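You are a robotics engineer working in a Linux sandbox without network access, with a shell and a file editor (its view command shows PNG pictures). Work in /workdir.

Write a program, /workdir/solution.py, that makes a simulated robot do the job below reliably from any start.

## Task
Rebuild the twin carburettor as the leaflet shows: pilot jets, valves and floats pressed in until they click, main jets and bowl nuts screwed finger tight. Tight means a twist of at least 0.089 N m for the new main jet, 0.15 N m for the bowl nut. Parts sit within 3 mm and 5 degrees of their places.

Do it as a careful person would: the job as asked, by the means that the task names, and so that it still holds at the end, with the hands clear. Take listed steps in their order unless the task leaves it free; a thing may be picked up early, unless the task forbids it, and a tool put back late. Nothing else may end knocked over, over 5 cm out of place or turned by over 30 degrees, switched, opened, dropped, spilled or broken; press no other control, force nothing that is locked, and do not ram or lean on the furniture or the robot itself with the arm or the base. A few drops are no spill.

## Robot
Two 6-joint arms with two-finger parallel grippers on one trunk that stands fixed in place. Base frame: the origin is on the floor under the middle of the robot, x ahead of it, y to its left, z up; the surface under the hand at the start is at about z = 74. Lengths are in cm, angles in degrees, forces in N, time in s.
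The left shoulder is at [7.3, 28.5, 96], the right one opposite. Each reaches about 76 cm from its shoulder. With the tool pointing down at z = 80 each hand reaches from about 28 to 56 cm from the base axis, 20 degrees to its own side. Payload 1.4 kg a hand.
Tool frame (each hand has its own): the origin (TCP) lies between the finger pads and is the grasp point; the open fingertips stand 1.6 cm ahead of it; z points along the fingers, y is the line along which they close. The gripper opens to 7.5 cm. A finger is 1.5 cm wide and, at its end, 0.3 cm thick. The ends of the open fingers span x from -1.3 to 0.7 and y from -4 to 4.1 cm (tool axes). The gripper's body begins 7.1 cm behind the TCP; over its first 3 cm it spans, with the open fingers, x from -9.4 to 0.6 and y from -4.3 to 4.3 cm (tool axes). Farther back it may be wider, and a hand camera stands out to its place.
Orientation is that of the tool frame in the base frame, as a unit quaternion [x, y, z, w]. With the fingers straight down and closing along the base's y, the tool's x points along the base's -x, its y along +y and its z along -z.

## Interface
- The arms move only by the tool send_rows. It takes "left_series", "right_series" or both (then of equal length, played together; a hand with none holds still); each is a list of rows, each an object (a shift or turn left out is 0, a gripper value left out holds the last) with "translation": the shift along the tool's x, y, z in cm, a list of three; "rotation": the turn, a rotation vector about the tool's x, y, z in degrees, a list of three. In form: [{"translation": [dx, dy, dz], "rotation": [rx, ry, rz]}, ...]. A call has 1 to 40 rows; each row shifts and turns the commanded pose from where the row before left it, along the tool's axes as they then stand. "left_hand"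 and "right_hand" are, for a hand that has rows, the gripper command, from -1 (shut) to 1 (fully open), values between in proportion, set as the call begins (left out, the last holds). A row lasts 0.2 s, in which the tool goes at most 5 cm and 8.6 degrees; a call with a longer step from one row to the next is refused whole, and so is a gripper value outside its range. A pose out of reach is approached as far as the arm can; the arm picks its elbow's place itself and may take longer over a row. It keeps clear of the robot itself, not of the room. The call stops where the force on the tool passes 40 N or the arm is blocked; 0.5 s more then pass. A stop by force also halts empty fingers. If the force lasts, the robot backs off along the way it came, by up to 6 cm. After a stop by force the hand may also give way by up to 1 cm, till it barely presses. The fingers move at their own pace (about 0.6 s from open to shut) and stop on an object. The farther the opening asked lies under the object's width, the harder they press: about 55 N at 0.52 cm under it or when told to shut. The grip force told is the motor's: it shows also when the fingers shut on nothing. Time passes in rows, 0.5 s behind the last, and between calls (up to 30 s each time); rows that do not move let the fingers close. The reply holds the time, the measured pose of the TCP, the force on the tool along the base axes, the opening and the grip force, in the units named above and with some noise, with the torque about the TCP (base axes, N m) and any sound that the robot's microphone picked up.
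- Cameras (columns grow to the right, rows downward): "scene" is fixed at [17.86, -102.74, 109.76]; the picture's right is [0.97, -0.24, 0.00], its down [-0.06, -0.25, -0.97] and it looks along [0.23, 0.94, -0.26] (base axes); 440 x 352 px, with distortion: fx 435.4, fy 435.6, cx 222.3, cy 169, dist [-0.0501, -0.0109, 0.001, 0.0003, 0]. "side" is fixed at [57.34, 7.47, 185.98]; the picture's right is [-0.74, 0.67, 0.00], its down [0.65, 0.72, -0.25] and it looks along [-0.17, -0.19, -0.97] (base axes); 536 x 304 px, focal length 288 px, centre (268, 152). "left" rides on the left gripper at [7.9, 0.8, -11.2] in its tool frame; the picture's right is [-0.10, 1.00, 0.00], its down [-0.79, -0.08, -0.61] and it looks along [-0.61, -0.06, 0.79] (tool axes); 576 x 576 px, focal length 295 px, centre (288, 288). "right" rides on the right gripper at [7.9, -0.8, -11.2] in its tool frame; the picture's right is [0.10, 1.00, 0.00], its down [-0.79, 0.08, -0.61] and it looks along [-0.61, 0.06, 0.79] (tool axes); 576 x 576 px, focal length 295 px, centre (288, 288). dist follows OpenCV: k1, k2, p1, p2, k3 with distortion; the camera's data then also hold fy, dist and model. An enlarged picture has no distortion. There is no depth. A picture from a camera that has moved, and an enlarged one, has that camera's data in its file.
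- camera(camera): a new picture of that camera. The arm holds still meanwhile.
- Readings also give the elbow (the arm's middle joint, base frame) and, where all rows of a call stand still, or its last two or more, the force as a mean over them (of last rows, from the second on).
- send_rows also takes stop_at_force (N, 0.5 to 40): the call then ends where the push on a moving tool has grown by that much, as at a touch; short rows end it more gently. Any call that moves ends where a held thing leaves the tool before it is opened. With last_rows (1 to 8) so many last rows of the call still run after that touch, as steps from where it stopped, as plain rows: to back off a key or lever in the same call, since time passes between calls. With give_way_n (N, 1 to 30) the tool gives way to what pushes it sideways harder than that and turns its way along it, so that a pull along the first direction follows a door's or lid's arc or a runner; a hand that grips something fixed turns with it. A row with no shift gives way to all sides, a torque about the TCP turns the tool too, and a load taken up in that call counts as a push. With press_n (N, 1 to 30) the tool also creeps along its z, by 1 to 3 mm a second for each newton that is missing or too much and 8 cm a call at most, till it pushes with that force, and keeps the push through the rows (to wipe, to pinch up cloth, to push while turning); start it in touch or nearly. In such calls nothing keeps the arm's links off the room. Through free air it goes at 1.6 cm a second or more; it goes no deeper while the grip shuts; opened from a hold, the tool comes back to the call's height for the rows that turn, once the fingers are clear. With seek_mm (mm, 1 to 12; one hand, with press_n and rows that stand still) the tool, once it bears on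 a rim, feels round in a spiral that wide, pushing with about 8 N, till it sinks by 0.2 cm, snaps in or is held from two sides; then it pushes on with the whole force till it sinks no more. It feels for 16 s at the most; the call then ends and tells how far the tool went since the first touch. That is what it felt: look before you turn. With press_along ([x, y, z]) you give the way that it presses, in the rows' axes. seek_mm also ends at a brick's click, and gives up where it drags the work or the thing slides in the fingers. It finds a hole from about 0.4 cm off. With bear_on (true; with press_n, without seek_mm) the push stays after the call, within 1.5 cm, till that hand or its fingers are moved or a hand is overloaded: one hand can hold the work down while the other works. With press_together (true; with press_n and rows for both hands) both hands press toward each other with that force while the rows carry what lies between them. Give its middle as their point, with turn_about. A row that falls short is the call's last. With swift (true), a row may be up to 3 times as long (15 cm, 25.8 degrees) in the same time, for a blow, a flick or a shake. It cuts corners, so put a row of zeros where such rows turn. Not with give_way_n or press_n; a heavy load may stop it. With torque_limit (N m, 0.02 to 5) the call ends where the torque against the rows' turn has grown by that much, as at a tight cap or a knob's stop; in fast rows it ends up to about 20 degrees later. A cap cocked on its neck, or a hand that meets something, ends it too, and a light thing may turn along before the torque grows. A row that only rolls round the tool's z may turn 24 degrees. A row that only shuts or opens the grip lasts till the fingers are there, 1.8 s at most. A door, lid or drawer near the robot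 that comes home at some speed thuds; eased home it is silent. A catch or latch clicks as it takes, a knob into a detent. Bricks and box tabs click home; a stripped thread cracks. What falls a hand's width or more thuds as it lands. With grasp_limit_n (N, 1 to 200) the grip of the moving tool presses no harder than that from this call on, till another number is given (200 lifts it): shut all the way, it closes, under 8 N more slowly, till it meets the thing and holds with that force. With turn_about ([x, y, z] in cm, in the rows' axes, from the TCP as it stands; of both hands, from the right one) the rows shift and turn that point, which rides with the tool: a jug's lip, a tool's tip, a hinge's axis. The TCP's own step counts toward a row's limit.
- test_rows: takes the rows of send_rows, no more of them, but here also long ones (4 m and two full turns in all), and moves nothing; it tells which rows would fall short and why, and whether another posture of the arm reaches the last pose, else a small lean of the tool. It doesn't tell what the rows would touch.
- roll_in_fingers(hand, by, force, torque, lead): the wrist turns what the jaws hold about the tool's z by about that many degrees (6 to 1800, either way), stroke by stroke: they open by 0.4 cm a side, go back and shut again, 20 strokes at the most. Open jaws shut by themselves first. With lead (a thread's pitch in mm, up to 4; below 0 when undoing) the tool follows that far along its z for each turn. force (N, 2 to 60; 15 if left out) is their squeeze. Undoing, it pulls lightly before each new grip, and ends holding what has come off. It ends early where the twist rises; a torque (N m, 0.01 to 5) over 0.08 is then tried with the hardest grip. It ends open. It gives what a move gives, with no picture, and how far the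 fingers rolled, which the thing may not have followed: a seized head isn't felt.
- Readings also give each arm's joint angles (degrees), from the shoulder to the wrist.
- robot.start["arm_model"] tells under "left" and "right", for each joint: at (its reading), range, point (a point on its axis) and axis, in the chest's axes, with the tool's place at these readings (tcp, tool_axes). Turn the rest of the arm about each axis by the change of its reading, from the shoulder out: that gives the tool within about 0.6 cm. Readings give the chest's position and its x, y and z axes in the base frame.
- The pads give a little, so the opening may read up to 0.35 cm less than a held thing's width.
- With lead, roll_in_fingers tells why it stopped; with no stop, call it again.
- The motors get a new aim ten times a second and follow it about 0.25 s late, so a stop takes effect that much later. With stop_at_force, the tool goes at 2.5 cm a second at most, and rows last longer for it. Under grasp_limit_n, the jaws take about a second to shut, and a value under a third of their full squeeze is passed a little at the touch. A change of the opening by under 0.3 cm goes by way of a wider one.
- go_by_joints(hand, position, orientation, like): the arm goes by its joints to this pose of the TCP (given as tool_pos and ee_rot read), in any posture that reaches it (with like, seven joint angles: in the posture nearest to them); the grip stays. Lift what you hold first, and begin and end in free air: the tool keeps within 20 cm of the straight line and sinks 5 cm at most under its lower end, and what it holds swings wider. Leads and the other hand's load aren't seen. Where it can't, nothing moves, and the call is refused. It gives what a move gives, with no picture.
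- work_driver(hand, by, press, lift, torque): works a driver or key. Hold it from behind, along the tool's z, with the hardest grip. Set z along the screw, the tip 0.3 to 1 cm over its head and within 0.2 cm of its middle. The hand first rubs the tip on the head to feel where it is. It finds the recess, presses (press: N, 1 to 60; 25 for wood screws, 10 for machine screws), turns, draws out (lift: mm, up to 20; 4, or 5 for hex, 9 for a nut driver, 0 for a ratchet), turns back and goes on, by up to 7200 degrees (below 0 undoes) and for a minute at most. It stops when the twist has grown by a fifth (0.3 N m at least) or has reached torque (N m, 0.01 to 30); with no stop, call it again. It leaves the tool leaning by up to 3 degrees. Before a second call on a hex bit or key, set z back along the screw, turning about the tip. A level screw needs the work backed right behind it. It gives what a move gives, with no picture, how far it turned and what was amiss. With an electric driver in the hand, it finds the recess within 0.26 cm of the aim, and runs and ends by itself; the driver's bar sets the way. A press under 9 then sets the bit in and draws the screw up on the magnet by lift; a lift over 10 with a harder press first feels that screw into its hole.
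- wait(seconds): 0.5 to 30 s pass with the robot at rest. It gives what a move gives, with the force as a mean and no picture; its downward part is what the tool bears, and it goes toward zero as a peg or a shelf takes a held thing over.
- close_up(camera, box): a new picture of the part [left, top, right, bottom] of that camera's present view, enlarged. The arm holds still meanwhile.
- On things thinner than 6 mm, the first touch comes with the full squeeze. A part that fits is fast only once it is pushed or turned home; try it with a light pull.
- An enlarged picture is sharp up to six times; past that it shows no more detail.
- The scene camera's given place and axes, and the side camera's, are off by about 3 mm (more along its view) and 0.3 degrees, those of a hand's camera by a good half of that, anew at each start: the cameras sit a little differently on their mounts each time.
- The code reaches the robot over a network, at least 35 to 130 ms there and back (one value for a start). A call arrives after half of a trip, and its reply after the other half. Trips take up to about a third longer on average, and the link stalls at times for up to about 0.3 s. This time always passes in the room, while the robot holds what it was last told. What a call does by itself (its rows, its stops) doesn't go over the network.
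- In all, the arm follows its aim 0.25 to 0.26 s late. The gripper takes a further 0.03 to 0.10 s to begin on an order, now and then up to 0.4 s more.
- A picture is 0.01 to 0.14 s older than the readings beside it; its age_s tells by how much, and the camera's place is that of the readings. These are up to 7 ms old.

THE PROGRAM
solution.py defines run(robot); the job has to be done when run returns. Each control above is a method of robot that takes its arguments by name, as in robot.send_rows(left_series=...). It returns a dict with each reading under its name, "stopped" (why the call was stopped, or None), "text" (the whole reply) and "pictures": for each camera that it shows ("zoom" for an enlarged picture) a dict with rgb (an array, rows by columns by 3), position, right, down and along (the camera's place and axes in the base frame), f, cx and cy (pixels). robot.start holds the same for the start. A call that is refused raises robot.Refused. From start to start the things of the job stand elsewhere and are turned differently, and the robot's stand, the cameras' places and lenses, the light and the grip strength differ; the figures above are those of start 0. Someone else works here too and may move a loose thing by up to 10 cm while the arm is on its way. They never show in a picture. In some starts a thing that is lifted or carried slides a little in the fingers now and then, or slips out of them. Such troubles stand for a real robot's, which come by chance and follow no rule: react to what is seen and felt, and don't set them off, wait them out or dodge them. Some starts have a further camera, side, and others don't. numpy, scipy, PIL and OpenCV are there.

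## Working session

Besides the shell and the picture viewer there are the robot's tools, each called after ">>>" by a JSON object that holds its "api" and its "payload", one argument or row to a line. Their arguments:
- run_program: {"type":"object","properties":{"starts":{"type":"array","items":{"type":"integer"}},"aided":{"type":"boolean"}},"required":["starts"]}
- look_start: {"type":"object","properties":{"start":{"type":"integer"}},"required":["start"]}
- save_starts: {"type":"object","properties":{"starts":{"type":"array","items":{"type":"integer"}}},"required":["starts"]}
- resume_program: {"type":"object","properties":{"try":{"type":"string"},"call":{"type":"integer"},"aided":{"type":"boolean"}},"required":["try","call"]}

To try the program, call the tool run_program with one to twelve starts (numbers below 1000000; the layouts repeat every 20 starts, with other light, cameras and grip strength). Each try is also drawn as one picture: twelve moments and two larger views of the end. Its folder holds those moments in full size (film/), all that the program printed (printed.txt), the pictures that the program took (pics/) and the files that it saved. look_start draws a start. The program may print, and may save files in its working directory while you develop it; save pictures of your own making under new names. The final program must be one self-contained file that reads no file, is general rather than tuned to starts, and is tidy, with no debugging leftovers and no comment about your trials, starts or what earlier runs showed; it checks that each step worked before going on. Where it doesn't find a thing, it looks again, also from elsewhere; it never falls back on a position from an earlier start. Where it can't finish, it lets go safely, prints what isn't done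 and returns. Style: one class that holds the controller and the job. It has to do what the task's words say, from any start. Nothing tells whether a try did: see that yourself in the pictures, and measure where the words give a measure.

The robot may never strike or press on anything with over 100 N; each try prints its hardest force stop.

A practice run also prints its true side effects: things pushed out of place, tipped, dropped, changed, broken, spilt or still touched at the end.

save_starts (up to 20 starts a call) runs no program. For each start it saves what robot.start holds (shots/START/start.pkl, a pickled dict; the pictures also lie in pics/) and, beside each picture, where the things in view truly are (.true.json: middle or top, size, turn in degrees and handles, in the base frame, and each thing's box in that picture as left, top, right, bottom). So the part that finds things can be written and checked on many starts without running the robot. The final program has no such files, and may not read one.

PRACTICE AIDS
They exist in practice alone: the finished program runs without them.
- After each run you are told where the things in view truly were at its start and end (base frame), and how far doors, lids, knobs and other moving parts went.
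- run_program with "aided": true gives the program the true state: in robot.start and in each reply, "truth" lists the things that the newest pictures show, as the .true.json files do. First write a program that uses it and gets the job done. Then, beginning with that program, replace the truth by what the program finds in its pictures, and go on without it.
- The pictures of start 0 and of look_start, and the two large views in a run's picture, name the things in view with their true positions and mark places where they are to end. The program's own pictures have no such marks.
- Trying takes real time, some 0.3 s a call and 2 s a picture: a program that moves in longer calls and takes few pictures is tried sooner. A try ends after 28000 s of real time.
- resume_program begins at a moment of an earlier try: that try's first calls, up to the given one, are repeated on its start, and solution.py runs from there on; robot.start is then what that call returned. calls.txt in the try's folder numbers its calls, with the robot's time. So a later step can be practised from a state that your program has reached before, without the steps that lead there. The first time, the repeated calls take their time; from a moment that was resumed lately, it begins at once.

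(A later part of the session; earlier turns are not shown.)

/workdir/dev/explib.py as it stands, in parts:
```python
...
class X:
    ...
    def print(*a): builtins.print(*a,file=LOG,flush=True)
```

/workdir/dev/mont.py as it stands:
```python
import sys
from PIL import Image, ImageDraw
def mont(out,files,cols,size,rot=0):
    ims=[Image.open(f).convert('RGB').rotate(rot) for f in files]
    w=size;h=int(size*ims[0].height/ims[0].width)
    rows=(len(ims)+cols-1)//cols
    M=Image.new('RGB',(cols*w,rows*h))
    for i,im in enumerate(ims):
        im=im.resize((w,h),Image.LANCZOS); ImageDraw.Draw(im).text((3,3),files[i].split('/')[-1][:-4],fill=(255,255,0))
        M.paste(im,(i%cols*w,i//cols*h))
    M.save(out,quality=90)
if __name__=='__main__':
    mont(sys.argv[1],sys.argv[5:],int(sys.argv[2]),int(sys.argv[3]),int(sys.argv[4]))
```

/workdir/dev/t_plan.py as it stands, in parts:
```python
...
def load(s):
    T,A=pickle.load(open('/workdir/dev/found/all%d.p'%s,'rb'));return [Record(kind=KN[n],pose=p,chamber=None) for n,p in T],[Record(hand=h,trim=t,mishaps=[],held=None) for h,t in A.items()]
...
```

View /workdir/pics/m.jpg

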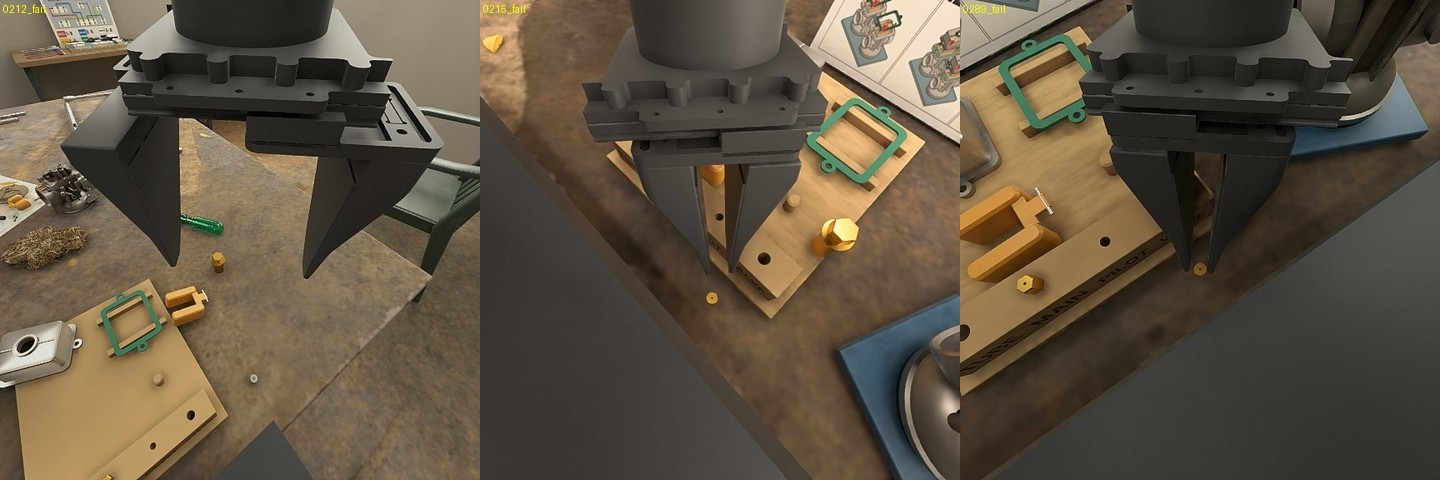

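```bash
cd /workdir; cat > /tmp/a.py <<'E'
exec(open('/workdir/dev/off.py').read())
for r in sorted(glob.glob('/workdir/runs/03[47]_start*')):
    d=pickle.load(open(sorted(glob.glob(r+'/state_*'))[0],'rb'))
    print(r[-2:],*[(h,a['mount'][:3,3].round(2),(a['mount']-a['given_mount'])[:3,3].round(2)) for h,a in d['arms'].items()])
E
python /tmp/a.py; grep PLAN runs/037_start64/log.txt | head -4; grep -n "def hand_shape" -B3 -A42 src/d_things.py; grep -n "def hidden" -A22 src/b_shapes.py; cat src/c_vision.py
```

```text
40 ('left', array([  7.74,   0.91, -11.1 ]), array([-0.19,  0.17,  0.24])) ('right', array([  7.65,  -0.76, -11.14]), array([-0.31,  0.08,  0.07]))
43 ('left', array([  7.93,   0.64, -11.46]), array([ 0.01, -0.15, -0.13])) ('right', array([  7.8 ,  -0.81, -11.06]), array([-0.15, -0.06,  0.18]))
44 ('left', array([  7.76,   0.81, -11.15]), array([-0.14,  0.05,  0.18])) ('right', array([  8.11,  -0.84, -11.47]), array([ 0.2 , -0.  , -0.24]))
46 ('left', array([  7.71,   0.59, -11.33]), array([-0.22, -0.2 ,  0.01])) ('right', array([  8.07,  -0.67, -11.37]), array([ 0.08,  0.1 , -0.12]))
52 ('left', array([  7.94,   0.69, -11.31]), array([ 0.09, -0.04,  0.02])) ('right', array([  8.09,  -0.62, -11.35]), array([ 0.24,  0.16, -0.13]))
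54 ('left', array([  8.22,   0.71, -11.24]), array([ 0.37, -0.13,  0.07])) ('right', array([  8.03,  -1.  , -11.4 ]), array([ 0.14, -0.3 , -0.17]))
56 ('left', array([  7.93,   0.64, -11.33]), array([ 0.06, -0.13,  0.03])) ('right', array([  7.94,  -0.77, -11.19]), array([ 0.1 , -0.03,  0.06]))
57 ('left', array([  7.91,   0.78, -11.17]), array([-0.03, -0.  ,  0.11])) ('right', array([  7.95,  -0.96, -11.43]), array([ 0.03, -0.19, -0.21]))
63 ('left', array([  7.88,   0.87, -11.52]), array([-0.01,  0.09, -0.21])) ('right', array([  7.92,  -0.69, -11.53]), array([ 0.06,  0.06, -0.29]))
64 ('left', array([  8.15,   0.78, -11.76]), array([ 0.25,  0.05, -0.43])) ('right', array([  7.85,  -0.75, -11.04]), array([-0.04,  0.1 ,  0.19]))
65 ('left', array([  7.96,   0.69, -11.55]), array([ 0.04, -0.08, -0.2 ])) ('right', array([  7.61,  -0.68, -11.11]), array([-0.36,  0.14,  0.13]))
66 ('left', array([  7.71,   0.69, -11.08]), array([-0.15, -0.1 ,  0.25])) ('right', array([  7.95,  -0.94, -11.36]), array([ 0.09, -0.22, -0.13]))
67 ('left', array([  7.83,   0.77, -11.32]), array([-0.09,  0.04,  0.01])) ('right', array([  7.84,  -0.65, -11.19]), array([-0.07,  0.18,  0.07]))
69 ('left', array([  7.76,   0.67, -11.18]), array([-0.11, -0.09,  0.14])) ('right', array([  7.91,  -0.78, -11.24]), array([0.06, 0.07, 0.  ]))
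72 ('left', array([  8.16,   0.97, -11.57]), array([ 0.21,  0.22, -0.26])) ('right', array([  7.95,  -0.58, -11.46]), array([ 0.05,  0.27, -0.23]))
77 ('left', array([  7.9 ,   0.78, -11.34]), array([-0.01, -0.02, -0.04])) ('right', array([  7.82,  -0.66, -11.14]), array([-0.12,  0.13,  0.11]))
78 ('left', array([  7.93,   0.88, -11.4 ]), array([ 0.1 ,  0.13, -0.08])) ('right', array([  7.79,  -0.7 , -11.14]), array([-0.04,  0.04,  0.06]))
54 t98 PLAN [30.3  5.7 75.6] up 1.00 [r 10/1.50>10/0.10 c4 @[25.6 -4.6 84. ]]
87 t165 PLAN [ 17.5 -40.3  75.5] up 1.00 [r -30/0.69>-30/-0.02 c13 @[35.6 -9.1 84. ]]
123 t209 PLAN [ 24.3 -38.2  75.8] up 1.00 [r 20/0.32>20/0.22 c5 @[24.8 -6.2 84.3]]
213 t386 PLAN [19.  12.3 75.1] up 1.00 [l -20/-0.13>-20/0.25 c23 @[ 34.9 -10.8  84.1]]
80-
81-
82-@functools.lru_cache(maxsize=24)
83:def hand_shape(opening, stroke=0):
84-    """The space that the gripper and its camera take up while the fingers close by stroke from this opening."""
85-    reach = max(4.7, opening / 2 + 2.7)
86-    fingers = finger_pieces(opening, ((-6.2, -9.4, 0.7, 0.3, 2.4), (-5.1, -9.4, 0.7, 0.25, 2.4),
87-                                      (-3.5, -5.5, 0.7, 0.18, 1.5), (-2, -3.85, 0.7, 0.1, 1.0),
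88-                                      (-0.42, -2.22, 0.7, 0.02, 0.62), (0.97, -0.92, 0.7, 0, 0.38),
89-                                      (1.38, -0.92, 0.66, 0, 0.31), (1.6, -0.38, 0.63, 0, 0.27)), stroke)
90-    shape = make_shape(fingers + [
91-        block((-9.7, 0.9), (-reach, reach), (-8.5, -6.0)), lathe([(3.3, -20), (3.3, -8.3)], shift(-4.4)),
92-        block((-1.5, 8.5), (-1.2, 1.2), (-13.2, -11.8)), block((8.3, 10.7), (-2.3, 2.3), (-14, -11.4))], 0.15)
93-    tip = shape.points[:, 2] > -0.4
94-    shape.cloud = np.vstack([shape.corners[shape.corners[:, 2] > -7], shape.corners[shape.corners[:, 0] > 8],
95-                             shape.points[tip], thinned(shape.points[~tip], 2.2)])
96-    return shape
97-
98-
99-def fingertips(opening):
100-    shape = make_shape(finger_pieces(opening, ((-2, -3.85, 0.7, 0.2, 0.94), (-0.42, -2.22, 0.7, 0.02, 0.51),
101-                                               (1.4, -0.45, 0.7, -0.01, 0.19), (1.6, -0.1, 0.55, 0.03, 0.19))), 0.04)
102-    tip = shape.points[:, 2] > -0.3
103-    shape.points, shape.tangents, shape.faces = shape.points[tip], shape.tangents[tip], shape.faces[tip]
104-    return contour_of(shape)
105-
106-
107-Hold = collections.namedtuple("Hold", "point width turn", defaults=[np.eye(4)])
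108-
109-
110-def girths(*places):
111-    """Holds across the axis of a turned part, from their heights and widths."""
112-    return [Hold((0, 0, z), width) for z, width in places]
113-
114-
115-def by_the_ends(height):
116-    return [Hold((0, y, height / 2), height, turn("x", 90 * side)) for side in SIDES for y in (0, -0.25, 0.25)]
117-
118-
119-def make_kind(name, pieces, spacing, ring=(), **traits):
120-    """A kind of thing, with its origin at its foot. The traits of a part are:
121-
122-    ring: the heights between which it wears a black sealing ring.
123-    seat: its place in a chamber. period: the turn after which it looks the same (0 if round).
124-    holds: where the pads may take it, each with the width there and the turn of the hand.
125-    makeshifts: further holds that only serve to move it about. ledge: how low the fingertips may reach at its head.
96:def hidden(shape, pose, eye, points, margin=-0.03):
97-    """Which of the points the shape, grown by margin, hides from the eye."""
98-    back = inverse(pose)
99-    eye, points = apply(back, eye), apply(back, points)
100-    rays, to_middles = unit(points - eye), shape.middles - eye
101-    ray, solid = np.nonzero(np.sum(to_middles ** 2, axis=1) - (rays @ to_middles.T) ** 2
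102-                            < (shape.radii + margin) ** 2)
103-    at_eye = (shape.planes @ np.r_[eye, 1].astype(np.float32) - np.float32(margin))[solid]
104-    rate = (shape.planes[solid, :, :3] @ (points - eye).astype(np.float32)[ray, :, None])[..., 0] + np.float32(1e-9)
105-    crossing = -at_eye / rate
106-    enter, leave = np.where(rate < 0, crossing, 0).max(1), np.where(rate > 0, crossing, 1).min(1)
107-    return np.bincount(ray[enter < leave], minlength=len(points)) > 0
108-
109-
110-def clearance(shape, pose, points, limit=2.0):
111-    """The least distance from the points to the shape, at most limit; negative inside."""
112-    points = apply(inverse(pose), points)
113-    gaps = np.sum(points ** 2, axis=1)[:, None] + np.sum(shape.middles ** 2, axis=1) - 2 * points @ shape.middles.T
114-    point, solid = np.nonzero(gaps < (shape.radii + limit) ** 2)
115-    if len(point) == 0:
116-        return limit
117-    extended = np.column_stack([points, np.ones(len(points))]).astype(np.float32)
118-    return min(limit, float((shape.planes[solid] @ extended[point, :, None]).max(1).min()))
from b_shapes import *


# ---------------------------------------------------------------- matching shapes to pictures

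def outline(shape, pose, view, screens=(), most=500):
    """The shape's edge samples that the view can see: points (own axes), pixels, image normals, length (cm)."""
    eye = view.pose[:3, 3]
    facing = np.einsum("nfi,ni->nf", shape.faces, apply(inverse(pose), eye) - shape.points) > 0
    index = np.nonzero(np.where(shape.sharp, facing.any(1), facing[:, 0] != facing[:, 1]))[0]
    pixels = project(view, apply(pose, shape.points[index]))
    index = index[((pixels > 4) & (pixels < np.array(view.rgb.shape[1::-1]) - 5)).all(1)]
    stride = max(1, math.ceil(len(index) / most))
    index = index[::stride]
    for screen in [(shape, pose, -0.03), *screens]:
        index = index[~hidden(screen[0], screen[1], eye, apply(pose, shape.points[index]), screen[2])]
    points = shape.points[index]
    pixels = project(view, apply(pose, points))
    along = unit(project(view, apply(pose, points + 0.01 * shape.tangents[index])) - pixels)
    return Record(points=points, pixels=pixels, normals=along[:, ::-1] * [1, -1],
                  length=len(index) * stride * shape.spacing)


def smoothed(view, level):
    """The picture with evened-out contrast, halved in size level times."""
    if level not in view.cache:
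        view.cache[level] = cv2.pyrDown(smoothed(view, level - 1)) if level else cv2.GaussianBlur(
            np.log(np.arange(256, dtype=np.float32) + 40)[view.rgb], (0, 0), 0.8)
    return view.cache[level]


def edges_across(view, seen, reach):
    """Offsets (pixels) and strengths (0 to 1) of the picture's edges along each normal of an outline."""
    level = min(3, max(0, math.ceil(math.log2(reach / 8))))
    scale, count = 2 ** level, math.ceil(reach / 2 ** level) + 2
    steps = np.arange(-count, count + 1)
    spots = (seen.pixels / scale)[:, None] + steps[:, None] * seen.normals[:, None]
    along = (seen.normals[:, ::-1] * [1, -1])[:, None]
    lines = [cv2.remap(smoothed(view, level), (spots + k * along).astype(np.float32), None, cv2.INTER_LINEAR,
                       borderMode=cv2.BORDER_REPLICATE) for k in (-1.5, 0, 1.5)]
    profile = sum(lines) / 3
    slope, sideways = length(profile[:, 2:] - profile[:, :-2]) / 2, length(lines[2] - lines[0])[:, 2:-2] / 3
    before, middle, after = slope[:, :-2], slope[:, 1:-1], slope[:, 2:]
    peak = (middle > before) & (middle >= after) & (sideways < 0.6 * middle)
    fine = 0.5 * (after - before) / np.maximum(2 * middle - before - after, 1e-6)
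    return (steps[2:-2] + np.where(peak, fine, 0)) * scale, peak * middle ** 2 / (middle ** 2 + 0.025 ** 2)


def fit(shape, pose, views, spread, reaches, screens=(), prior=None, slack=0.0):
    """Moves the pose until the shape's edges lie on the pictures' edges.

    spread: how far (cm, degrees, own axes) it may be from prior. reaches: how far (cm) to look, round by round.
    slack: how far (cm) each view's own aim may be off. Gives the pose, the share of the outline that lies on
    edges, the outline's length and the pose's uncertainty.
    """
    prior = pose if prior is None else prior
    stiffness = 1 / np.square(np.r_[spread, np.full(2 * len(views), slack)] + 1e-4)
    aims = np.zeros(2 * len(views))
    result = Record(pose=pose, share=0.0, length=0.0, sigma=np.array(spread, float))
    for reach in reaches:
        terms = []
        for i, view in enumerate(views):
            seen = outline(shape, pose, view, [*screens, *view.screens])
            if len(seen.points) < 8:
                continue
            to_camera = inverse(view.pose) @ pose
            local = apply(to_camera, seen.points)
            zoom = view.f / np.median(local[:, 2])
            pull = np.column_stack([seen.normals, -np.sum(seen.normals * local[:, :2], axis=1) / local[:, 2]])
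            pull = (pull * view.f / local[:, 2:]) @ to_camera[:3, :3]
            rates = np.zeros((len(pull), len(stiffness)))
            rates[:, :3], rates[:, 3:6] = pull, np.radians(np.cross(seen.points, pull))
            rates[:, 6 + 2 * i:8 + 2 * i] = seen.normals * zoom
            seen.pixels += aims[2 * i:2 * i + 2] * zoom
            width = max(2.5, reach * zoom)
            terms.append((rates, *edges_across(view, seen, width), width, seen.length))
        if not terms:
            return result
        state, step = np.r_[offset(prior, pose), aims], np.zeros(len(stiffness))
        for narrow in (0.6, 0.5, 0.4, 0.3, 0.3):
            matrix, vector, on_edges = np.diag(stiffness), -stiffness * state, 0.0
            for rates, offsets, strengths, width, span in terms:
                sigma = max(1.0, narrow * width)
                weights = strengths * np.exp(-0.5 * ((offsets - (rates @ step)[:, None]) / sigma) ** 2)
                best = np.arange(len(weights)), weights.argmax(1)
                weighted = rates.T * weights[best] * min(1.0, 60 / len(rates)) / sigma ** 2
                matrix, vector = matrix + weighted @ rates, vector + weighted @ offsets[best]
                on_edges += span * weights[best].mean()
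            step = np.linalg.solve(matrix, vector)
        pose, aims = nudged(pose, step[:6]), aims + step[6:]
        total = sum(term[4] for term in terms)
        result = Record(pose=pose, share=on_edges / total, length=total / len(terms),
                        sigma=np.sqrt(np.diag(np.linalg.inv(matrix)))[:6])
    return result


def edge_directions(image):
    """Per pixel the edge's direction as a complex number of doubled angle, fading where there is none."""
    across, down = (cv2.Sobel(image, cv2.CV_32F, *order, scale=1 / 8) for order in ((1, 0), (0, 1)))
    xx, yy, xy = ((a * b) @ np.ones(3, np.float32) for a, b in ((across, across), (down, down), (across, down)))
    return (np.dstack([xx - yy, 2 * xy]) / (xx + yy + np.float32(0.04 ** 2))[..., None]).view(np.complex64)[..., 0]


def agreement(shape, pose, view, radius, cell, screens):
    """The outline, with how well its directions agree with the picture's when it is slid across it.

    It is slid by up to radius (cm) in steps of about cell (cm), which are scale pixels long.
    """
    seen = outline(shape, pose, view, [*screens, *view.screens], most=160)
    if len(seen.points) < 8:
        return None
    zoom = view.f / apply(inverse(view.pose), pose[:3, 3])[2]
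    level = min(3, max(0, round(math.log2(cell * zoom))))
    seen.scale = 2 ** level
    seen.steps = min(60, math.ceil(radius * zoom / seen.scale))
    if (level, "directions") not in view.cache:
        view.cache[level, "directions"] = np.pad(edge_directions(smoothed(view, level)), 61)
    windows = np.lib.stride_tricks.sliding_window_view(view.cache[level, "directions"], (2 * seen.steps + 1,) * 2)
    columns, rows = np.round(seen.pixels / seen.scale).astype(int).T + 61 - seen.steps
    wanted = ((seen.normals @ [1, -1j]) ** 2).astype(np.complex64)
    seen.scores = np.tensordot(wanted, windows[rows, columns], 1).real / len(rows)
    return seen


def slid(shape, pose, view, radius, screens):
    """The pose, moved by up to radius (cm) at about its height to where it suits the view best, after its score."""
    seen = agreement(shape, pose, view, radius, shape.spacing, screens)
    if seen is None:
        return 0.0, pose
    pixels = (np.array(cv2.minMaxLoc(seen.scores)[3]) - seen.steps) * seen.scale
    ray = apply(pose, seen.points.mean(0)) - view.pose[:3, 3]
    move = view.pose[:3, :2] @ pixels * (ray @ view.pose[:3, 2]) / view.f
    weighted = ray * [1, 1, 4 + 30 * move @ move]
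    move -= ray * (move @ weighted) / (ray @ weighted)
    return seen.scores.max() * math.sqrt(seen.length), shift(*move) @ pose


def match(shape, poses, view, radius, spread, screens, favour=1.05):
    """The best fit within radius (cm) of any of the poses; the first is the expected one and is favoured."""
    if view is None:
        return Record(pose=poses[0], share=0.0, length=0.0)
    first, *rest = (slid(shape, pose, view, radius, screens) for pose in poses)
    fits = [fit(shape, start, [view], spread, np.geomspace(reach, 0.5, 5) * shape.spacing, screens)
            for _, start in [first, *sorted(rest, key=lambda item: -item[0])[:2]] for reach in (2.5, 5)]
    return fits[np.argmax([found.share * math.sqrt(found.length) * (favour if i < 2 else 1)
                           for i, found in enumerate(fits)])]
```

```bash
cd /workdir; dev/lg 037 63 905 913 170; dev/lg 037 63 1085 1130 170 | grep -v settled; rm -f pics/m.jpg; python dev/mont.py pics/m.jpg 3 480 0 runs/037_start63/v/{0912,1105,1114}_fail.jpg runs/037_start63/v/091[12]_locate.jpg runs/037_start63/v/110[0-5]_held.jpg
```

```text
907 t1588 rose [ .35 -.18 4.01] 5.52
908 t1588 carb [.05 .02 .04] [. . .1] share .74 len 139.7
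909 t1588 locate [-.06 .01 -.04] [ .6 -.1 -. ] share .73 len 68.2
909 t1588 SEATED? [-. -.05 -.04 .56 -.09 -.01]
909 t1588 DONE float 0 cpu 288 [([54.9, -5.3, 85.2], 0), ([36.1, -18.2, 75.2], 0)]
909 t1588 ===== float 1 0
909 t1588 PLAN [ 36.2 -18.4 75.2] up 1.00 [r 10/1.01>10/1.01 c3 @[ 38.2 -16.4 74. ]] [r 20/.95>20/.18 c6 @[ 53.2 -16.7 83.9]]
912 t1600 locate [-.7 1.87 .03] [-.7 .7 -3.7] share .06 len 74.6
912 t1600 SETBACK the float is not where it was
1088 t1889 locate [-.01 -.04 .07] [-.4 .1 -.3] share .58 len 97.9
1091 t1892 shut 5.55 26.0 [-. .03 1.84]
1092 t1894 bring 7.0 .35 [-40. 56. -40. 38. 20. -26.]
1094 t1900 held [-.54 .99 -.12] [25.9 -.8 .2] share .48 len 72.0
1094 t1900 bring 10.9 .27 [-45. 45. -1. -15. 33. -17.]
1096 t1904 held [ .64 -.79 -.65] [-22.8 -.5 .8] share .32 len 92.2
1097 t1904 held [-.86 -1.59 .95] [-2.8 -.2 -. ] share .47 len 65.8
1097 t1904 bring 11.81 -.16 [-42. 46. -2. -12. 30. -18.]
1099 t1906 held [ .84 -.13 -1. ] [-18.1 .1 2.1] share .21 len 93.6
1100 t1906 held [-2.04 -.07 1.01] [-3.6 .2 .8] share .51 len 50.6
1100 t1906 bring 10.66 -.31 [-40. 50. -11. -5. 26. -18.]
1102 t1908 held [-.56 -.94 -.07] [-1.1 -1.4 1.1] share .45 len 67.9
1102 t1908 bring 18.07 -.47 [-39. 50. -10. -5. 23. -18.]
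1104 t1909 held [ .87 -.16 -.34] [.1 .1 1.7] share .36 len 70.1
1105 t1909 held [ 1.37 1.25 -.08] [-1.6 -.7 -.2] share .27 len 41.3
1105 t1909 SETBACK the bowl is not seen in the hand
1109 t1914 held [-.32 -.5 .1 ] [-.1 .4 -.6] share .24 len 70.9
1110 t1914 held [ 3.92 -1.75 -.93] [ .5 -1.5 1.6] share .33 len 72.7
1110 t1914 SETBACK the bowl is not seen in the hand
1114 t1922 held up 2 [-.42 1.54 -.89] [-2.4, -1.3, 7.2] [ 1. 1.91 -.52 2.4 5.35 1.58]
1114 t1922 SETBACK something holds the hand up
1118 t1926 held [-.72 .31 -.06] [-.3 1.1 -.2] share .30 len 66.6
1119 t1926 held [-1.63 1.42 -.25] [-10.9 .3 .4] share .22 len 76.3
1119 t1926 SETBACK the bowl is not seen in the hand
1124 t1934 held up 3 [ .14 . -.96] [-1.7, 1.5, 10.6] [ .06 2.73 1.31 -4.58 1.13 .17]
1124 t1934 SETBACK something holds the hand up
1128 t1938 held [-.46 -.44 .05] [-.4 .1 -.5] share .24 len 75.6
1129 t1938 held [-.73 2.79 -.01] [-7. .2 -.9] share .26 len 72.4
1129 t1938 SETBACK the bowl is not seen in the hand
1130 t1938 END 12 cpu 312.74 mem 406
```

View /workdir/pics/m.jpg

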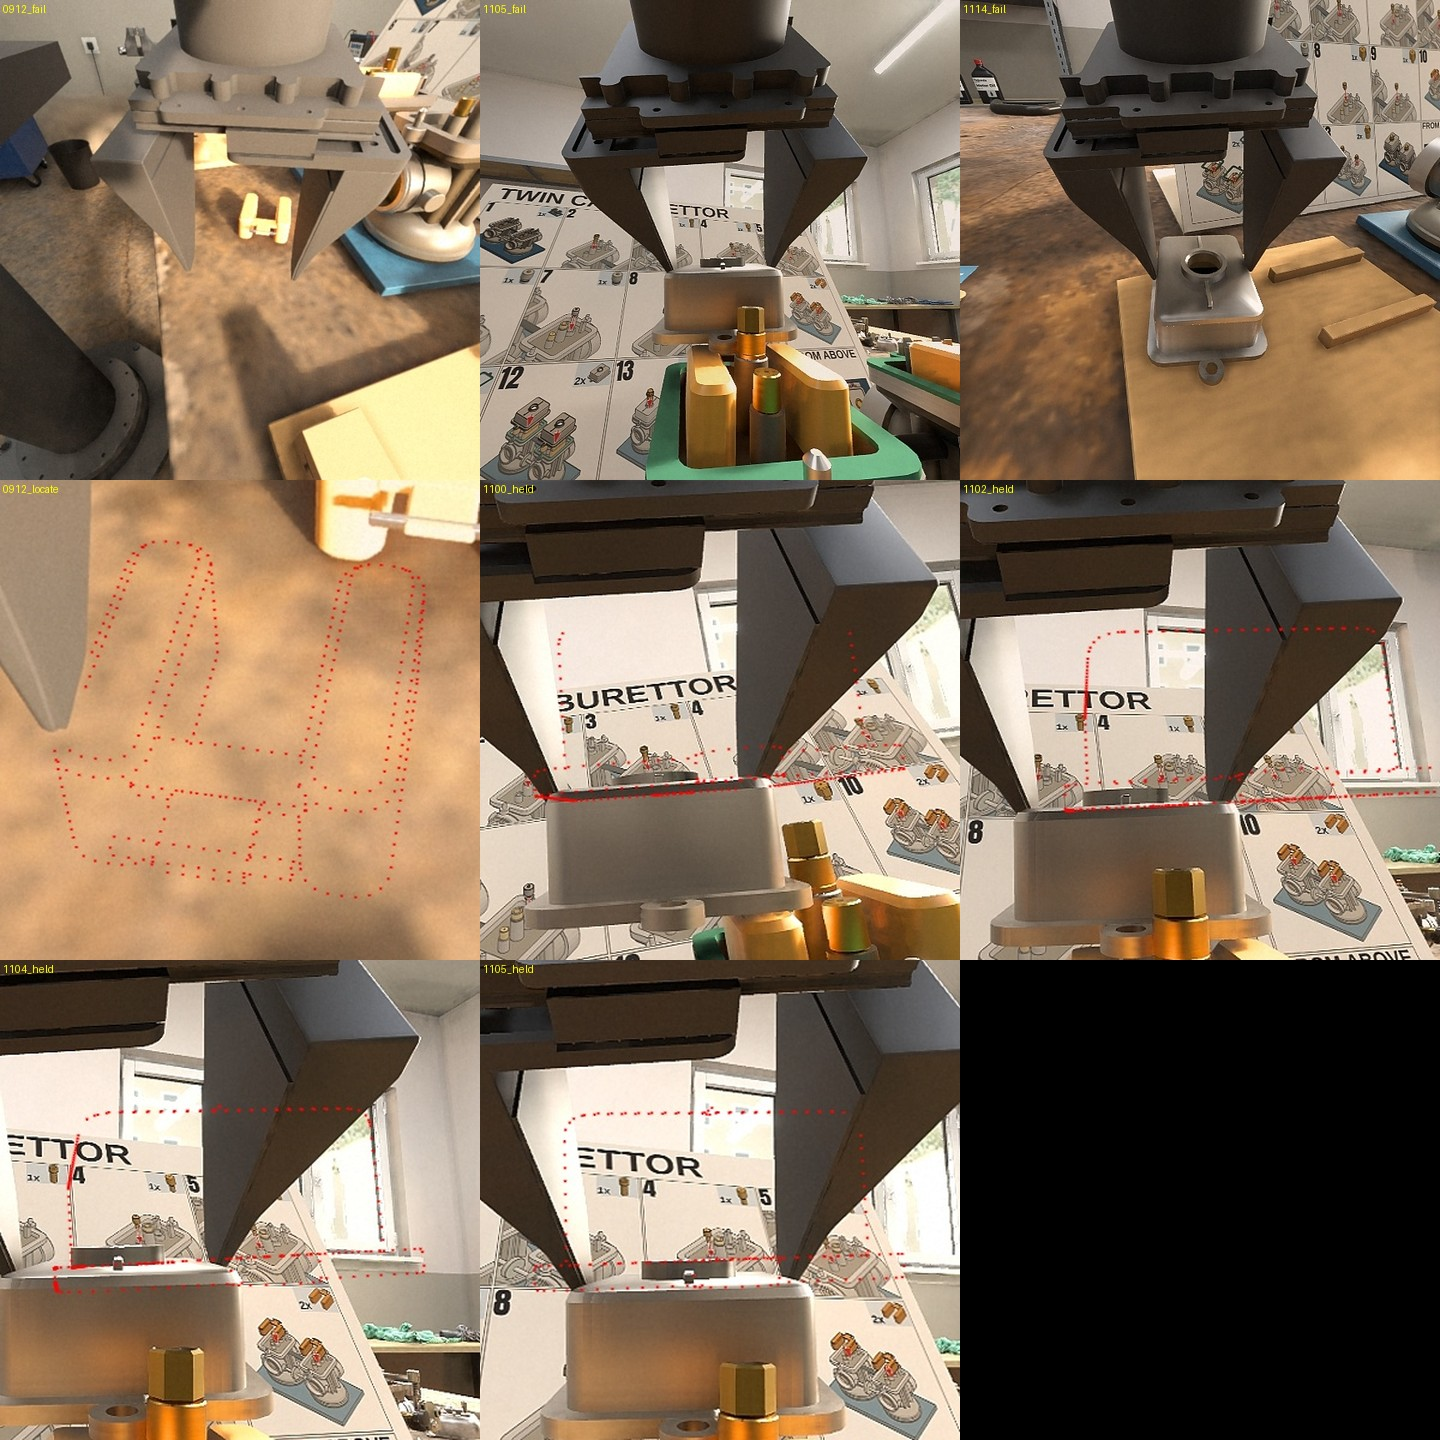

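```bash
cd /workdir; sed -n 1,80p src/d_things.py; sed -n 119,240p src/d_things.py
```

```text
from c_vision import *


# ---------------------------------------------------------------- the things of the job

RIM = 10.8
RACK = 3.4
CHAMBERS = (shift(-5.5, 0, RIM), shift(5.5, 0, RIM))
SIDES = (-1, 1)


def frame_pieces(low, high, at=np.eye(4)):
    """The rounded frame that a chamber's wall and a gasket have in common."""
    pieces = [loft([rounded(3.3, 4.2, 0.91, low), rounded(3.3, 4.2, 0.91, high), rounded(2.6, 3.5, 0.53, high),
                    rounded(2.6, 3.5, 0.53, low)], at, solid=False)]
    for half in (at, at @ turn("z", 180)):
        pieces += [block((2.6, 3.3), (-3.5, 3.5), (low, high), half, seen=False),
                   block((-3.1, 3.1), (3.5, 4.2), (low, high), half, 0.3, seen=False)]
    return pieces


def ear_pieces(height):
    return [lathe([(0.65, 0), (0.65, height), (0.31, height), (0.31, 0)], shift(0, 4.65 * side)) for side in SIDES]


def chamber_pieces(at):
    pieces = frame_pieces(-0.8, 0, at) + [
        lathe([(0.635, -0.8), (0.635, 1.55), (0.585, 1.6), (0.505, 1.6), (0.395, 1.5)], at),
        lathe([(0.525, -0.8), (0.525, 0.6), (0.375, 0.6), (0.255, 0.5)], at @ shift(0, -1.8)),
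        lathe([(0.685, -0.8), (0.685, 0), (0.525, 0), (0.415, -0.1)], at @ shift(0, 1.7)),
        block((-3.2, 3.2), (-4.1, 4.1), (-1.2, -0.8), at, 0.9, seen=False)]
    for side in SIDES:
        dowel, fork = at @ shift(0, 4.65 * side), at @ shift(0.95 * side, 3)
        pieces += [lathe([(0.65, -0.78), (0.65, -0.05), (0.6, 0), (0.25, 0), (0.25, 0.945), (0.1, 1.1)], dowel),
                   block((-0.2, 0.2), (-0.375, 0.375), (-0.8, 0.98), fork),
                   block((-0.2, 0.2), (-0.375, -0.335), (0.98, 1.5), fork),
                   block((-0.2, 0.2), (0.335, 0.375), (0.98, 1.5), fork),
                   block((-0.2, 0.2), (-0.375, 0.375), (0.5, 1.5), fork, seen=False)]
    return pieces


def body_pieces():
    pieces = [block((-11.2, 11.2), (-7, 5.4), (0, 1.2)), block((-9, 9), (-4.5, 3), (4.5, 8), seen=False)]
    for side in SIDES:
        pieces += [lathe([(4.5, 1.2), (4.5, 2.5), (3, 4.2), (3.2, 9.6)], shift(5.5 * side), seen=False),
                   lathe([(2.5, -5.3), (3, 5.4)], shift(5.5 * side, 0, 6.5) @ turn("x", -90), seen=False)]
    return pieces


def float_pieces():
    rings = [rounded(0.66 - inset, 2.38 - inset, 0.51 - inset, z)
             for inset, z in ((0.175, 0), (0, 0.175), (0, 2.195), (0.175, 2.37))]
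    return [loft(rings, shift(1.695 * side, -0.26)) for side in SIDES] + [
        block((-1.19, 1.19), (1.22, 2.07), (1.85, 2.07)), block((-0.6, 0.6), (2.07, 3.21), (1.87, 2.07)),
        lathe([(0.12, -1.18), (0.12, 1.18)], shift(0, 3, 1.98) @ turn("y", 90))]


def bowl_pieces():
    return ear_pieces(0.4) + [
        loft([rounded(3.3, 4.2, 0.91, 0), rounded(3.3, 4.2, 0.91, 0.4), rounded(2.8, 3.7, 0.65, 0.4),
              *(rounded(2.8 - inset, 3.7 - inset, 0.65 - inset, z)
                for inset, z in ((0, 2.8), (0.04, 2.93), (0.13, 3.04), (0.28, 3.1)))]),
        lathe([(1.31, 3.1), (1.31, 3.5), (1.02, 3.5), (0.93, 3.41)]),
        block((-0.08, 0.08), (1.3, 3.05), (3.1, 3.3)), block((-0.08, 0.08), (-3.05, -1.3), (3.1, 3.3))]


def tray_pieces():
    return [block((-10, 10), (-12, 12), (0, 0.8)), block((-9, 9), (-11.2, -8.4), (0.8, 3.4)),
            lathe([(0.55, 0.8), (0.55, 2.1), (0.45, 2.2)], shift(5, -3.8)),
            *(block((0.8, 9.2), (y - 0.4, y + 0.4), (0.8, 1.8)) for y in (3.1, 8.5)),
            *(lathe([(radius, 3.39), (radius, 3.4)], shift(x, -9.8))
              for x, radius in ((-6.6, 0.41), (2.2, 0.27), (6.6, 0.42)))]


def finger_pieces(opening, levels, stroke=0):
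    """levels: each a z of the tool with the finger's back and front edge and its inner and outer face there."""
    return [loft([rounded((front - back) / 2, (outer - inner) / 2 + stroke / 4, 0, z)
                  + [(front + back) / 2, side * (opening + inner + outer - stroke / 2) / 2, 0]
                  for z, back, front, inner, outer in levels]) for side in SIDES]

def make_kind(name, pieces, spacing, ring=(), **traits):
    """A kind of thing, with its origin at its foot. The traits of a part are:

    ring: the heights between which it wears a black sealing ring.
    seat: its place in a chamber. period: the turn after which it looks the same (0 if round).
    holds: where the pads may take it, each with the width there and the turn of the hand.
    makeshifts: further holds that only serve to move it about. ledge: how low the fingertips may reach at its head.
    squeeze: the grip (N). release: how far the fingers may open in the chamber.
    graze: how far the hand's generous outline may overlap the chamber's, as planned and as the part is then held.
    pins: the points that have to meet the chamber's holes, dowels or forks. entry: how far over its seat they first do.
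    sink: how far it has to go on from there to count as entered. outlook: how wide a picture shows its seat's setting.
    push: the most that may be needed to click it in (N). twist: the torque that screws it tight, with a margin (N m).
    thread: how far over its seat the thread begins.
    lying: the height of its foot and its lean, for each way to rest on its side. hole: its place in a board's rack.
    """
    shape = make_shape(pieces, spacing)
    low, high = shape.corners.min(0), shape.corners.max(0)
    cloud = np.vstack([thinned(shape.corners, 2 * spacing), thinned(shape.points[shape.sharp], 4 * spacing)])
    usual = {"seat": None, "period": 0, "holds": [], "makeshifts": [], "ledge": math.inf, "squeeze": 30, "release": 0.8,
             "graze": (0.15, 0.5), "pins": [(0, 0, 0)], "sink": 0.4, "outlook": 8, "push": 0, "twist": 0, "thread": 0,
             "lying": [], "hole": None, "floors": ()}
    return Record(name=name, pieces=pieces, shape=shape, contour=contour_of(shape, ring), cloud=cloud,
                  middle=(low + high) / 2, height=high[2], size=length(high - low), **{**usual, **traits})


TUBE = make_kind("emulsion tube", [lathe([
    (0.26, 0), (0.375, 0.12), (0.375, 2.3), (0.55, 2.3), (0.55, 2.44), (0.52, 2.47), (0.55, 2.5), (0.55, 3.155),
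    (0.52, 3.2), (0.375, 3.2), (0.275, 3.1)])], 0.04,
    seat=shift(0, 0, -0.7), holds=girths((2.75, 1.1)),
    makeshifts=girths((0.4, 0.75), (1.4, 0.75), (3.2, 1.1)) + by_the_ends(3.2),
    release=0.3, entry=2.3, lying=[(0.37, 85.6)], hole=(-6.6, -9.8, RACK))
PILOT = make_kind("pilot jet", [lathe([
    (0.14, 0), (0.24, 0.1), (0.24, 1.2), (0.382, 1.2), (0.422, 1.24), (0.422, 2.155), (0.382, 2.2), (0.075, 2.2),
    (0.075, 2.19)]), lathe([(0.26, 0.89), (0.26, 1.05)])], 0.04,
    ring=(0.89, 1.05), seat=shift(0, -1.8, -0.6), holds=girths((1.78, 0.84)),
    makeshifts=girths((0.4, 0.5), (1.45, 0.84), (2.15, 0.84)) + by_the_ends(2.2),
    ledge=1.46, release=0.3, entry=1.2, push=16, lying=[(0.42, 90)], hole=(2.2, -9.8, RACK))
VALVE = make_kind("float valve", [lathe([
    (0.28, 0), (0.4, 0.12), (0.4, 0.78), (0.46, 0.78), (0.5, 0.82), (0.5, 1.54), (0.46, 1.58), (0.16, 1.58),
    (0.16, 1.68), (0.1, 1.74)]), lathe([(0.415, 0.36), (0.415, 0.56)])], 0.04,
    ring=(0.36, 0.56), seat=shift(0, 1.7, -0.78), holds=[Hold((x, 0, 1.52), 1.0) for x in (0, -0.15, 0.13)],
    makeshifts=girths((0.12, 0.82), (1.15, 1.0), (1.65, 1.0)) + by_the_ends(1.74),
    release=0.14, graze=(0.06, 0.1), entry=0.78, sink=-0.1, push=22, lying=[(0.5, 90)], hole=(6.6, -9.8, RACK))
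MAIN = make_kind("main jet", [
    lathe([(0.17, 0), (0.25, 0.08), (0.25, 0.6)]), lathe([(0.08, 1.49), (0.08, 1.5)]),
    loft([hexagon(0.78, 0.6), hexagon(0.9, 0.66), hexagon(0.9, 1.44), hexagon(0.78, 1.5)])], 0.04,
    seat=shift(0, 0, 1.9), period=60, holds=girths((1.12, 0.9)),
    makeshifts=girths((0.1, 0.5), (1.5, 0.9)) + by_the_ends(1.5),
    ledge=0.68, entry=0.6, sink=0.2, twist=0.18, thread=0.24, lying=[(0.45, 90)], hole=(-2.2, -9.8, RACK))
FLOAT = make_kind(
    "float", float_pieces(), 0.1, seat=shift(0, 0, -0.75), period=360,
    holds=[Hold((0, 1.0, 1.4), 4.7, turn("z", 90 * side)) for side in SIDES],
    pins=[(0.95 * side, 3, 1.98) for side in SIDES], entry=0.75, sink=0.2, outlook=14, push=13)
GASKET = make_kind(
    "gasket", frame_pieces(0, 0.2) + ear_pieces(0.2), 0.1, seat=shift(), period=180,
    holds=[Hold((0, 0, 0.15), 6.6, turn("z", 90))],
    makeshifts=[Hold((x, y, 0.15), 0.7, turn("z", yaw + half)) for half in (0, 180)
                for x, y, yaw in ((2.95, 0, 90), (2.95, -2.3, 90), (2.95, 2.3, 90), (-1.6, 3.85, 0), (1.6, 3.85, 0))],
    squeeze=6, pins=[(0, 4.65 * side, 0) for side in SIDES], entry=1.65, sink=0.9, outlook=16)
BOWL = make_kind(
    "bowl", bowl_pieces(), 0.12, seat=shift(0, 0, 0.2), period=180, holds=[Hold((0, 0, 1.8), 5.6, turn("z", 90))],
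    pins=[(0, 4.65 * side, 0) for side in SIDES], entry=1.45, sink=1.0, outlook=40)
NUT = make_kind("bowl nut", [
    lathe([(0.85, 0), (0.9, 0.05), (0.9, 2.77), (1.25, 2.77), (1.25, 2.89), (1.21, 2.93)]),
    lathe([(0.74, 0), (0.74, 0.01)]), loft([hexagon(1.7, 2.93), hexagon(1.7, 3.86), hexagon(1.58, 3.93)])], 0.06,
    seat=shift(0, 0, 0.93), period=60, holds=girths((3.45, 1.7)),
    makeshifts=girths((0.6, 1.8), (1.6, 1.8)) + by_the_ends(3.93),
    ledge=3.08, entry=2.77, outlook=16, twist=0.3, thread=0.46, lying=[(0.89, 82.7), (2.26, 112.4)])
LEAFLET_ORDER = (TUBE, PILOT, VALVE, MAIN, FLOAT, GASKET, BOWL, NUT)

CHAMBER_PIECES = [piece for at in CHAMBERS for piece in chamber_pieces(at)]
CARB = make_kind("carburettor", CHAMBER_PIECES + body_pieces(), 0.1, period=360, floors=(1.2,))
TRAY = make_kind("parts board", tray_pieces(), 0.3, period=360, floors=(0.8, 1.8, RACK),
                 holds=[Hold((x, -9.8, 2.6), 2.8, turn("z", yaw)) for x in (-4.4, 0, 2.2, 4.4) for yaw in (0, 180)])
LEAFLET = make_kind("leaflet", [block((0, 0.2), (-21, 21), (0, 30), shift(0, 0, 0.2) @ turn("y", 30))], 0.3, period=360)
STAND = make_kind("robot's stand", [block((-12, 16), (-43, 43), (83, 89))], 0.5)
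OWN_STAND = Record(kind=STAND, pose=np.eye(4), chamber=None)
WRIST = make_kind("wrist", [lathe([(4, 0), (4, 11)]), block((-11, 0), (-4, 4), (-3.6, 7))], 0.5)


def lies(kind, pose):
    return bool(kind.lying) and abs(pose[2, 2]) < 0.7


def on_its_side(kind):
    return [shift(-kind.height / 2, 0, foot) @ turn("y", lean) for foot, lean in kind.lying]


def upturned(kind):
    return shift(0, 0, kind.height) @ turn("y", 180)


def squared(kind, pose):
    """The pose of a part that lies, rolled so that its x points down: the fingers will roll it as they need."""
    return pose @ turn("z", heading(-pose[2, :2])) if lies(kind, pose) else pose


def twisted_like(kind, pose, other):
    """The pose, turned about its axis as near to the other as will do just as well for that kind."""
    twist = heading((inverse(pose) @ aimed(other, pose[:3, 2]))[:3, 0])
    return pose @ turn("z", twist - wrap(twist, kind.period) if kind.period >= 180 else twist)


def twists_of(kind):
    """The turns about its axis to try on a part whose hexagon may stand any way."""
    return (0, -15, 15, 30) if kind.period == 60 else (0,)


def looks(kind, pose):
    """The edges to look for: on a turned part that lies, the shine runs lengthwise and drowns the creases."""
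    return kind.contour if lies(kind, pose) else kind.shape


@functools.lru_cache(maxsize=2)
def assembly(seated):
    """The chambers with their large parts, given as pairs of a name and a chamber."""
    return make_shape(CHAMBER_PIECES + [
        loft(piece.rings, CHAMBERS[chamber] @ kind.seat @ piece.at, piece.seen, piece.solid)
        for kind in LEAFLET_ORDER for chamber in (0, 1) if (kind.name, chamber) in seated for piece in kind.pieces], 0.08)
```

```bash
cd /workdir; dev/lg 037 63 1080 1094 170; rm -f pics/m.jpg; python dev/mont.py pics/m.jpg 4 400 0 runs/037_start63/v/1088_locate.jpg runs/037_start63/v/109[4-7]_held.jpg; grep -h -A12 "===== bowl [01]" runs/0{26,27,34,37}_start*/log.txt | grep -E " shut " | awk '{print $4,$5}' | tr '\n' ';'; echo; for f in runs/0{26,27,34,37}_start*/log.txt; do awk '/=====/{p=($4=="bowl" && $5!="nut")} p && / held \[/{print}' $f; done | sed 's/  */ /g' | awk '{print $(NF-2)}' | sort -n | tr '\n' ' '
```

```text
1080 t1872 locate [ .06 -. .03] [.1 .1 . ] share .78 len 62.8
1080 t1872 SEATED? [-. .06 .03 .07 .12 .03]
1080 t1872 DONE gasket 1 cpu 309 [([54.7, -5.4, 84.9], 0), ([53.3, -16.2, 84.9], 0)]
1080 t1872 ===== bowl 0 0
1080 t1872 PLAN [57.2 24.9 76.1] up .99 [l 46/1.00>40/.32 c11 @[54.8 -5.7 84.9]]
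1083 t1884 locate [-.08 .02 .03] [1.1 .7 .4] share .63 len 106.2
1085 t1886 settled 2 [.08 .07 .06]
1087 t1889 settled 2 [-.04 .02 -.04]
1088 t1889 locate [-.01 -.04 .07] [-.4 .1 -.3] share .58 len 97.9
1090 t1891 settled 2 [ .04 -.02 -.04]
1091 t1892 shut 5.55 26.0 [-. .03 1.84]
1092 t1894 bring 7.0 .35 [-40. 56. -40. 38. 20. -26.]
1094 t1900 held [-.54 .99 -.12] [25.9 -.8 .2] share .48 len 72.0
1094 t1900 bring 10.9 .27 [-45. 45. -1. -15. 33. -17.]
5.54 28.3;5.54 28.6;5.55 28.7;5.55 29.3;5.55 29.1;5.55 28.0;5.57 27.3;5.57 26.2;5.56 29.9;5.56 30.6;5.55 27.6;5.55 27.8;5.58 26.4;5.55 26.6;5.56 27.7;5.56 27.5;5.56 27.3;5.57 30.2;5.57 30.0;5.54 30.1;5.54 30.0;5.55 26.0;5.56 27.6;5.56 26.4;5.56 27.0;5.56 26.6;5.56 27.3;5.57 28.2;5.57 27.5;5.56 25.6;5.56 25.9;5.56 25.1;5.57 25.6;5.57 25.7;5.57 26.3;5.56 26.6;5.56 26.5;5.56 26.9;5.56 27.7;
0.21 0.22 0.24 0.24 0.26 0.27 0.30 0.32 0.33 0.36 0.45 0.47 0.47 0.48 0.49 0.49 0.50 0.50 0.51 0.52 0.52 0.52 0.52 0.53 0.53 0.53 0.54 0.54 0.54 0.54 0.54 0.55 0.55 0.56 0.56 0.56 0.56 0.56 0.56 0.57 0.57 0.57 0.58 0.58 0.59 0.59 0.60 0.61 0.63 0.64 
```

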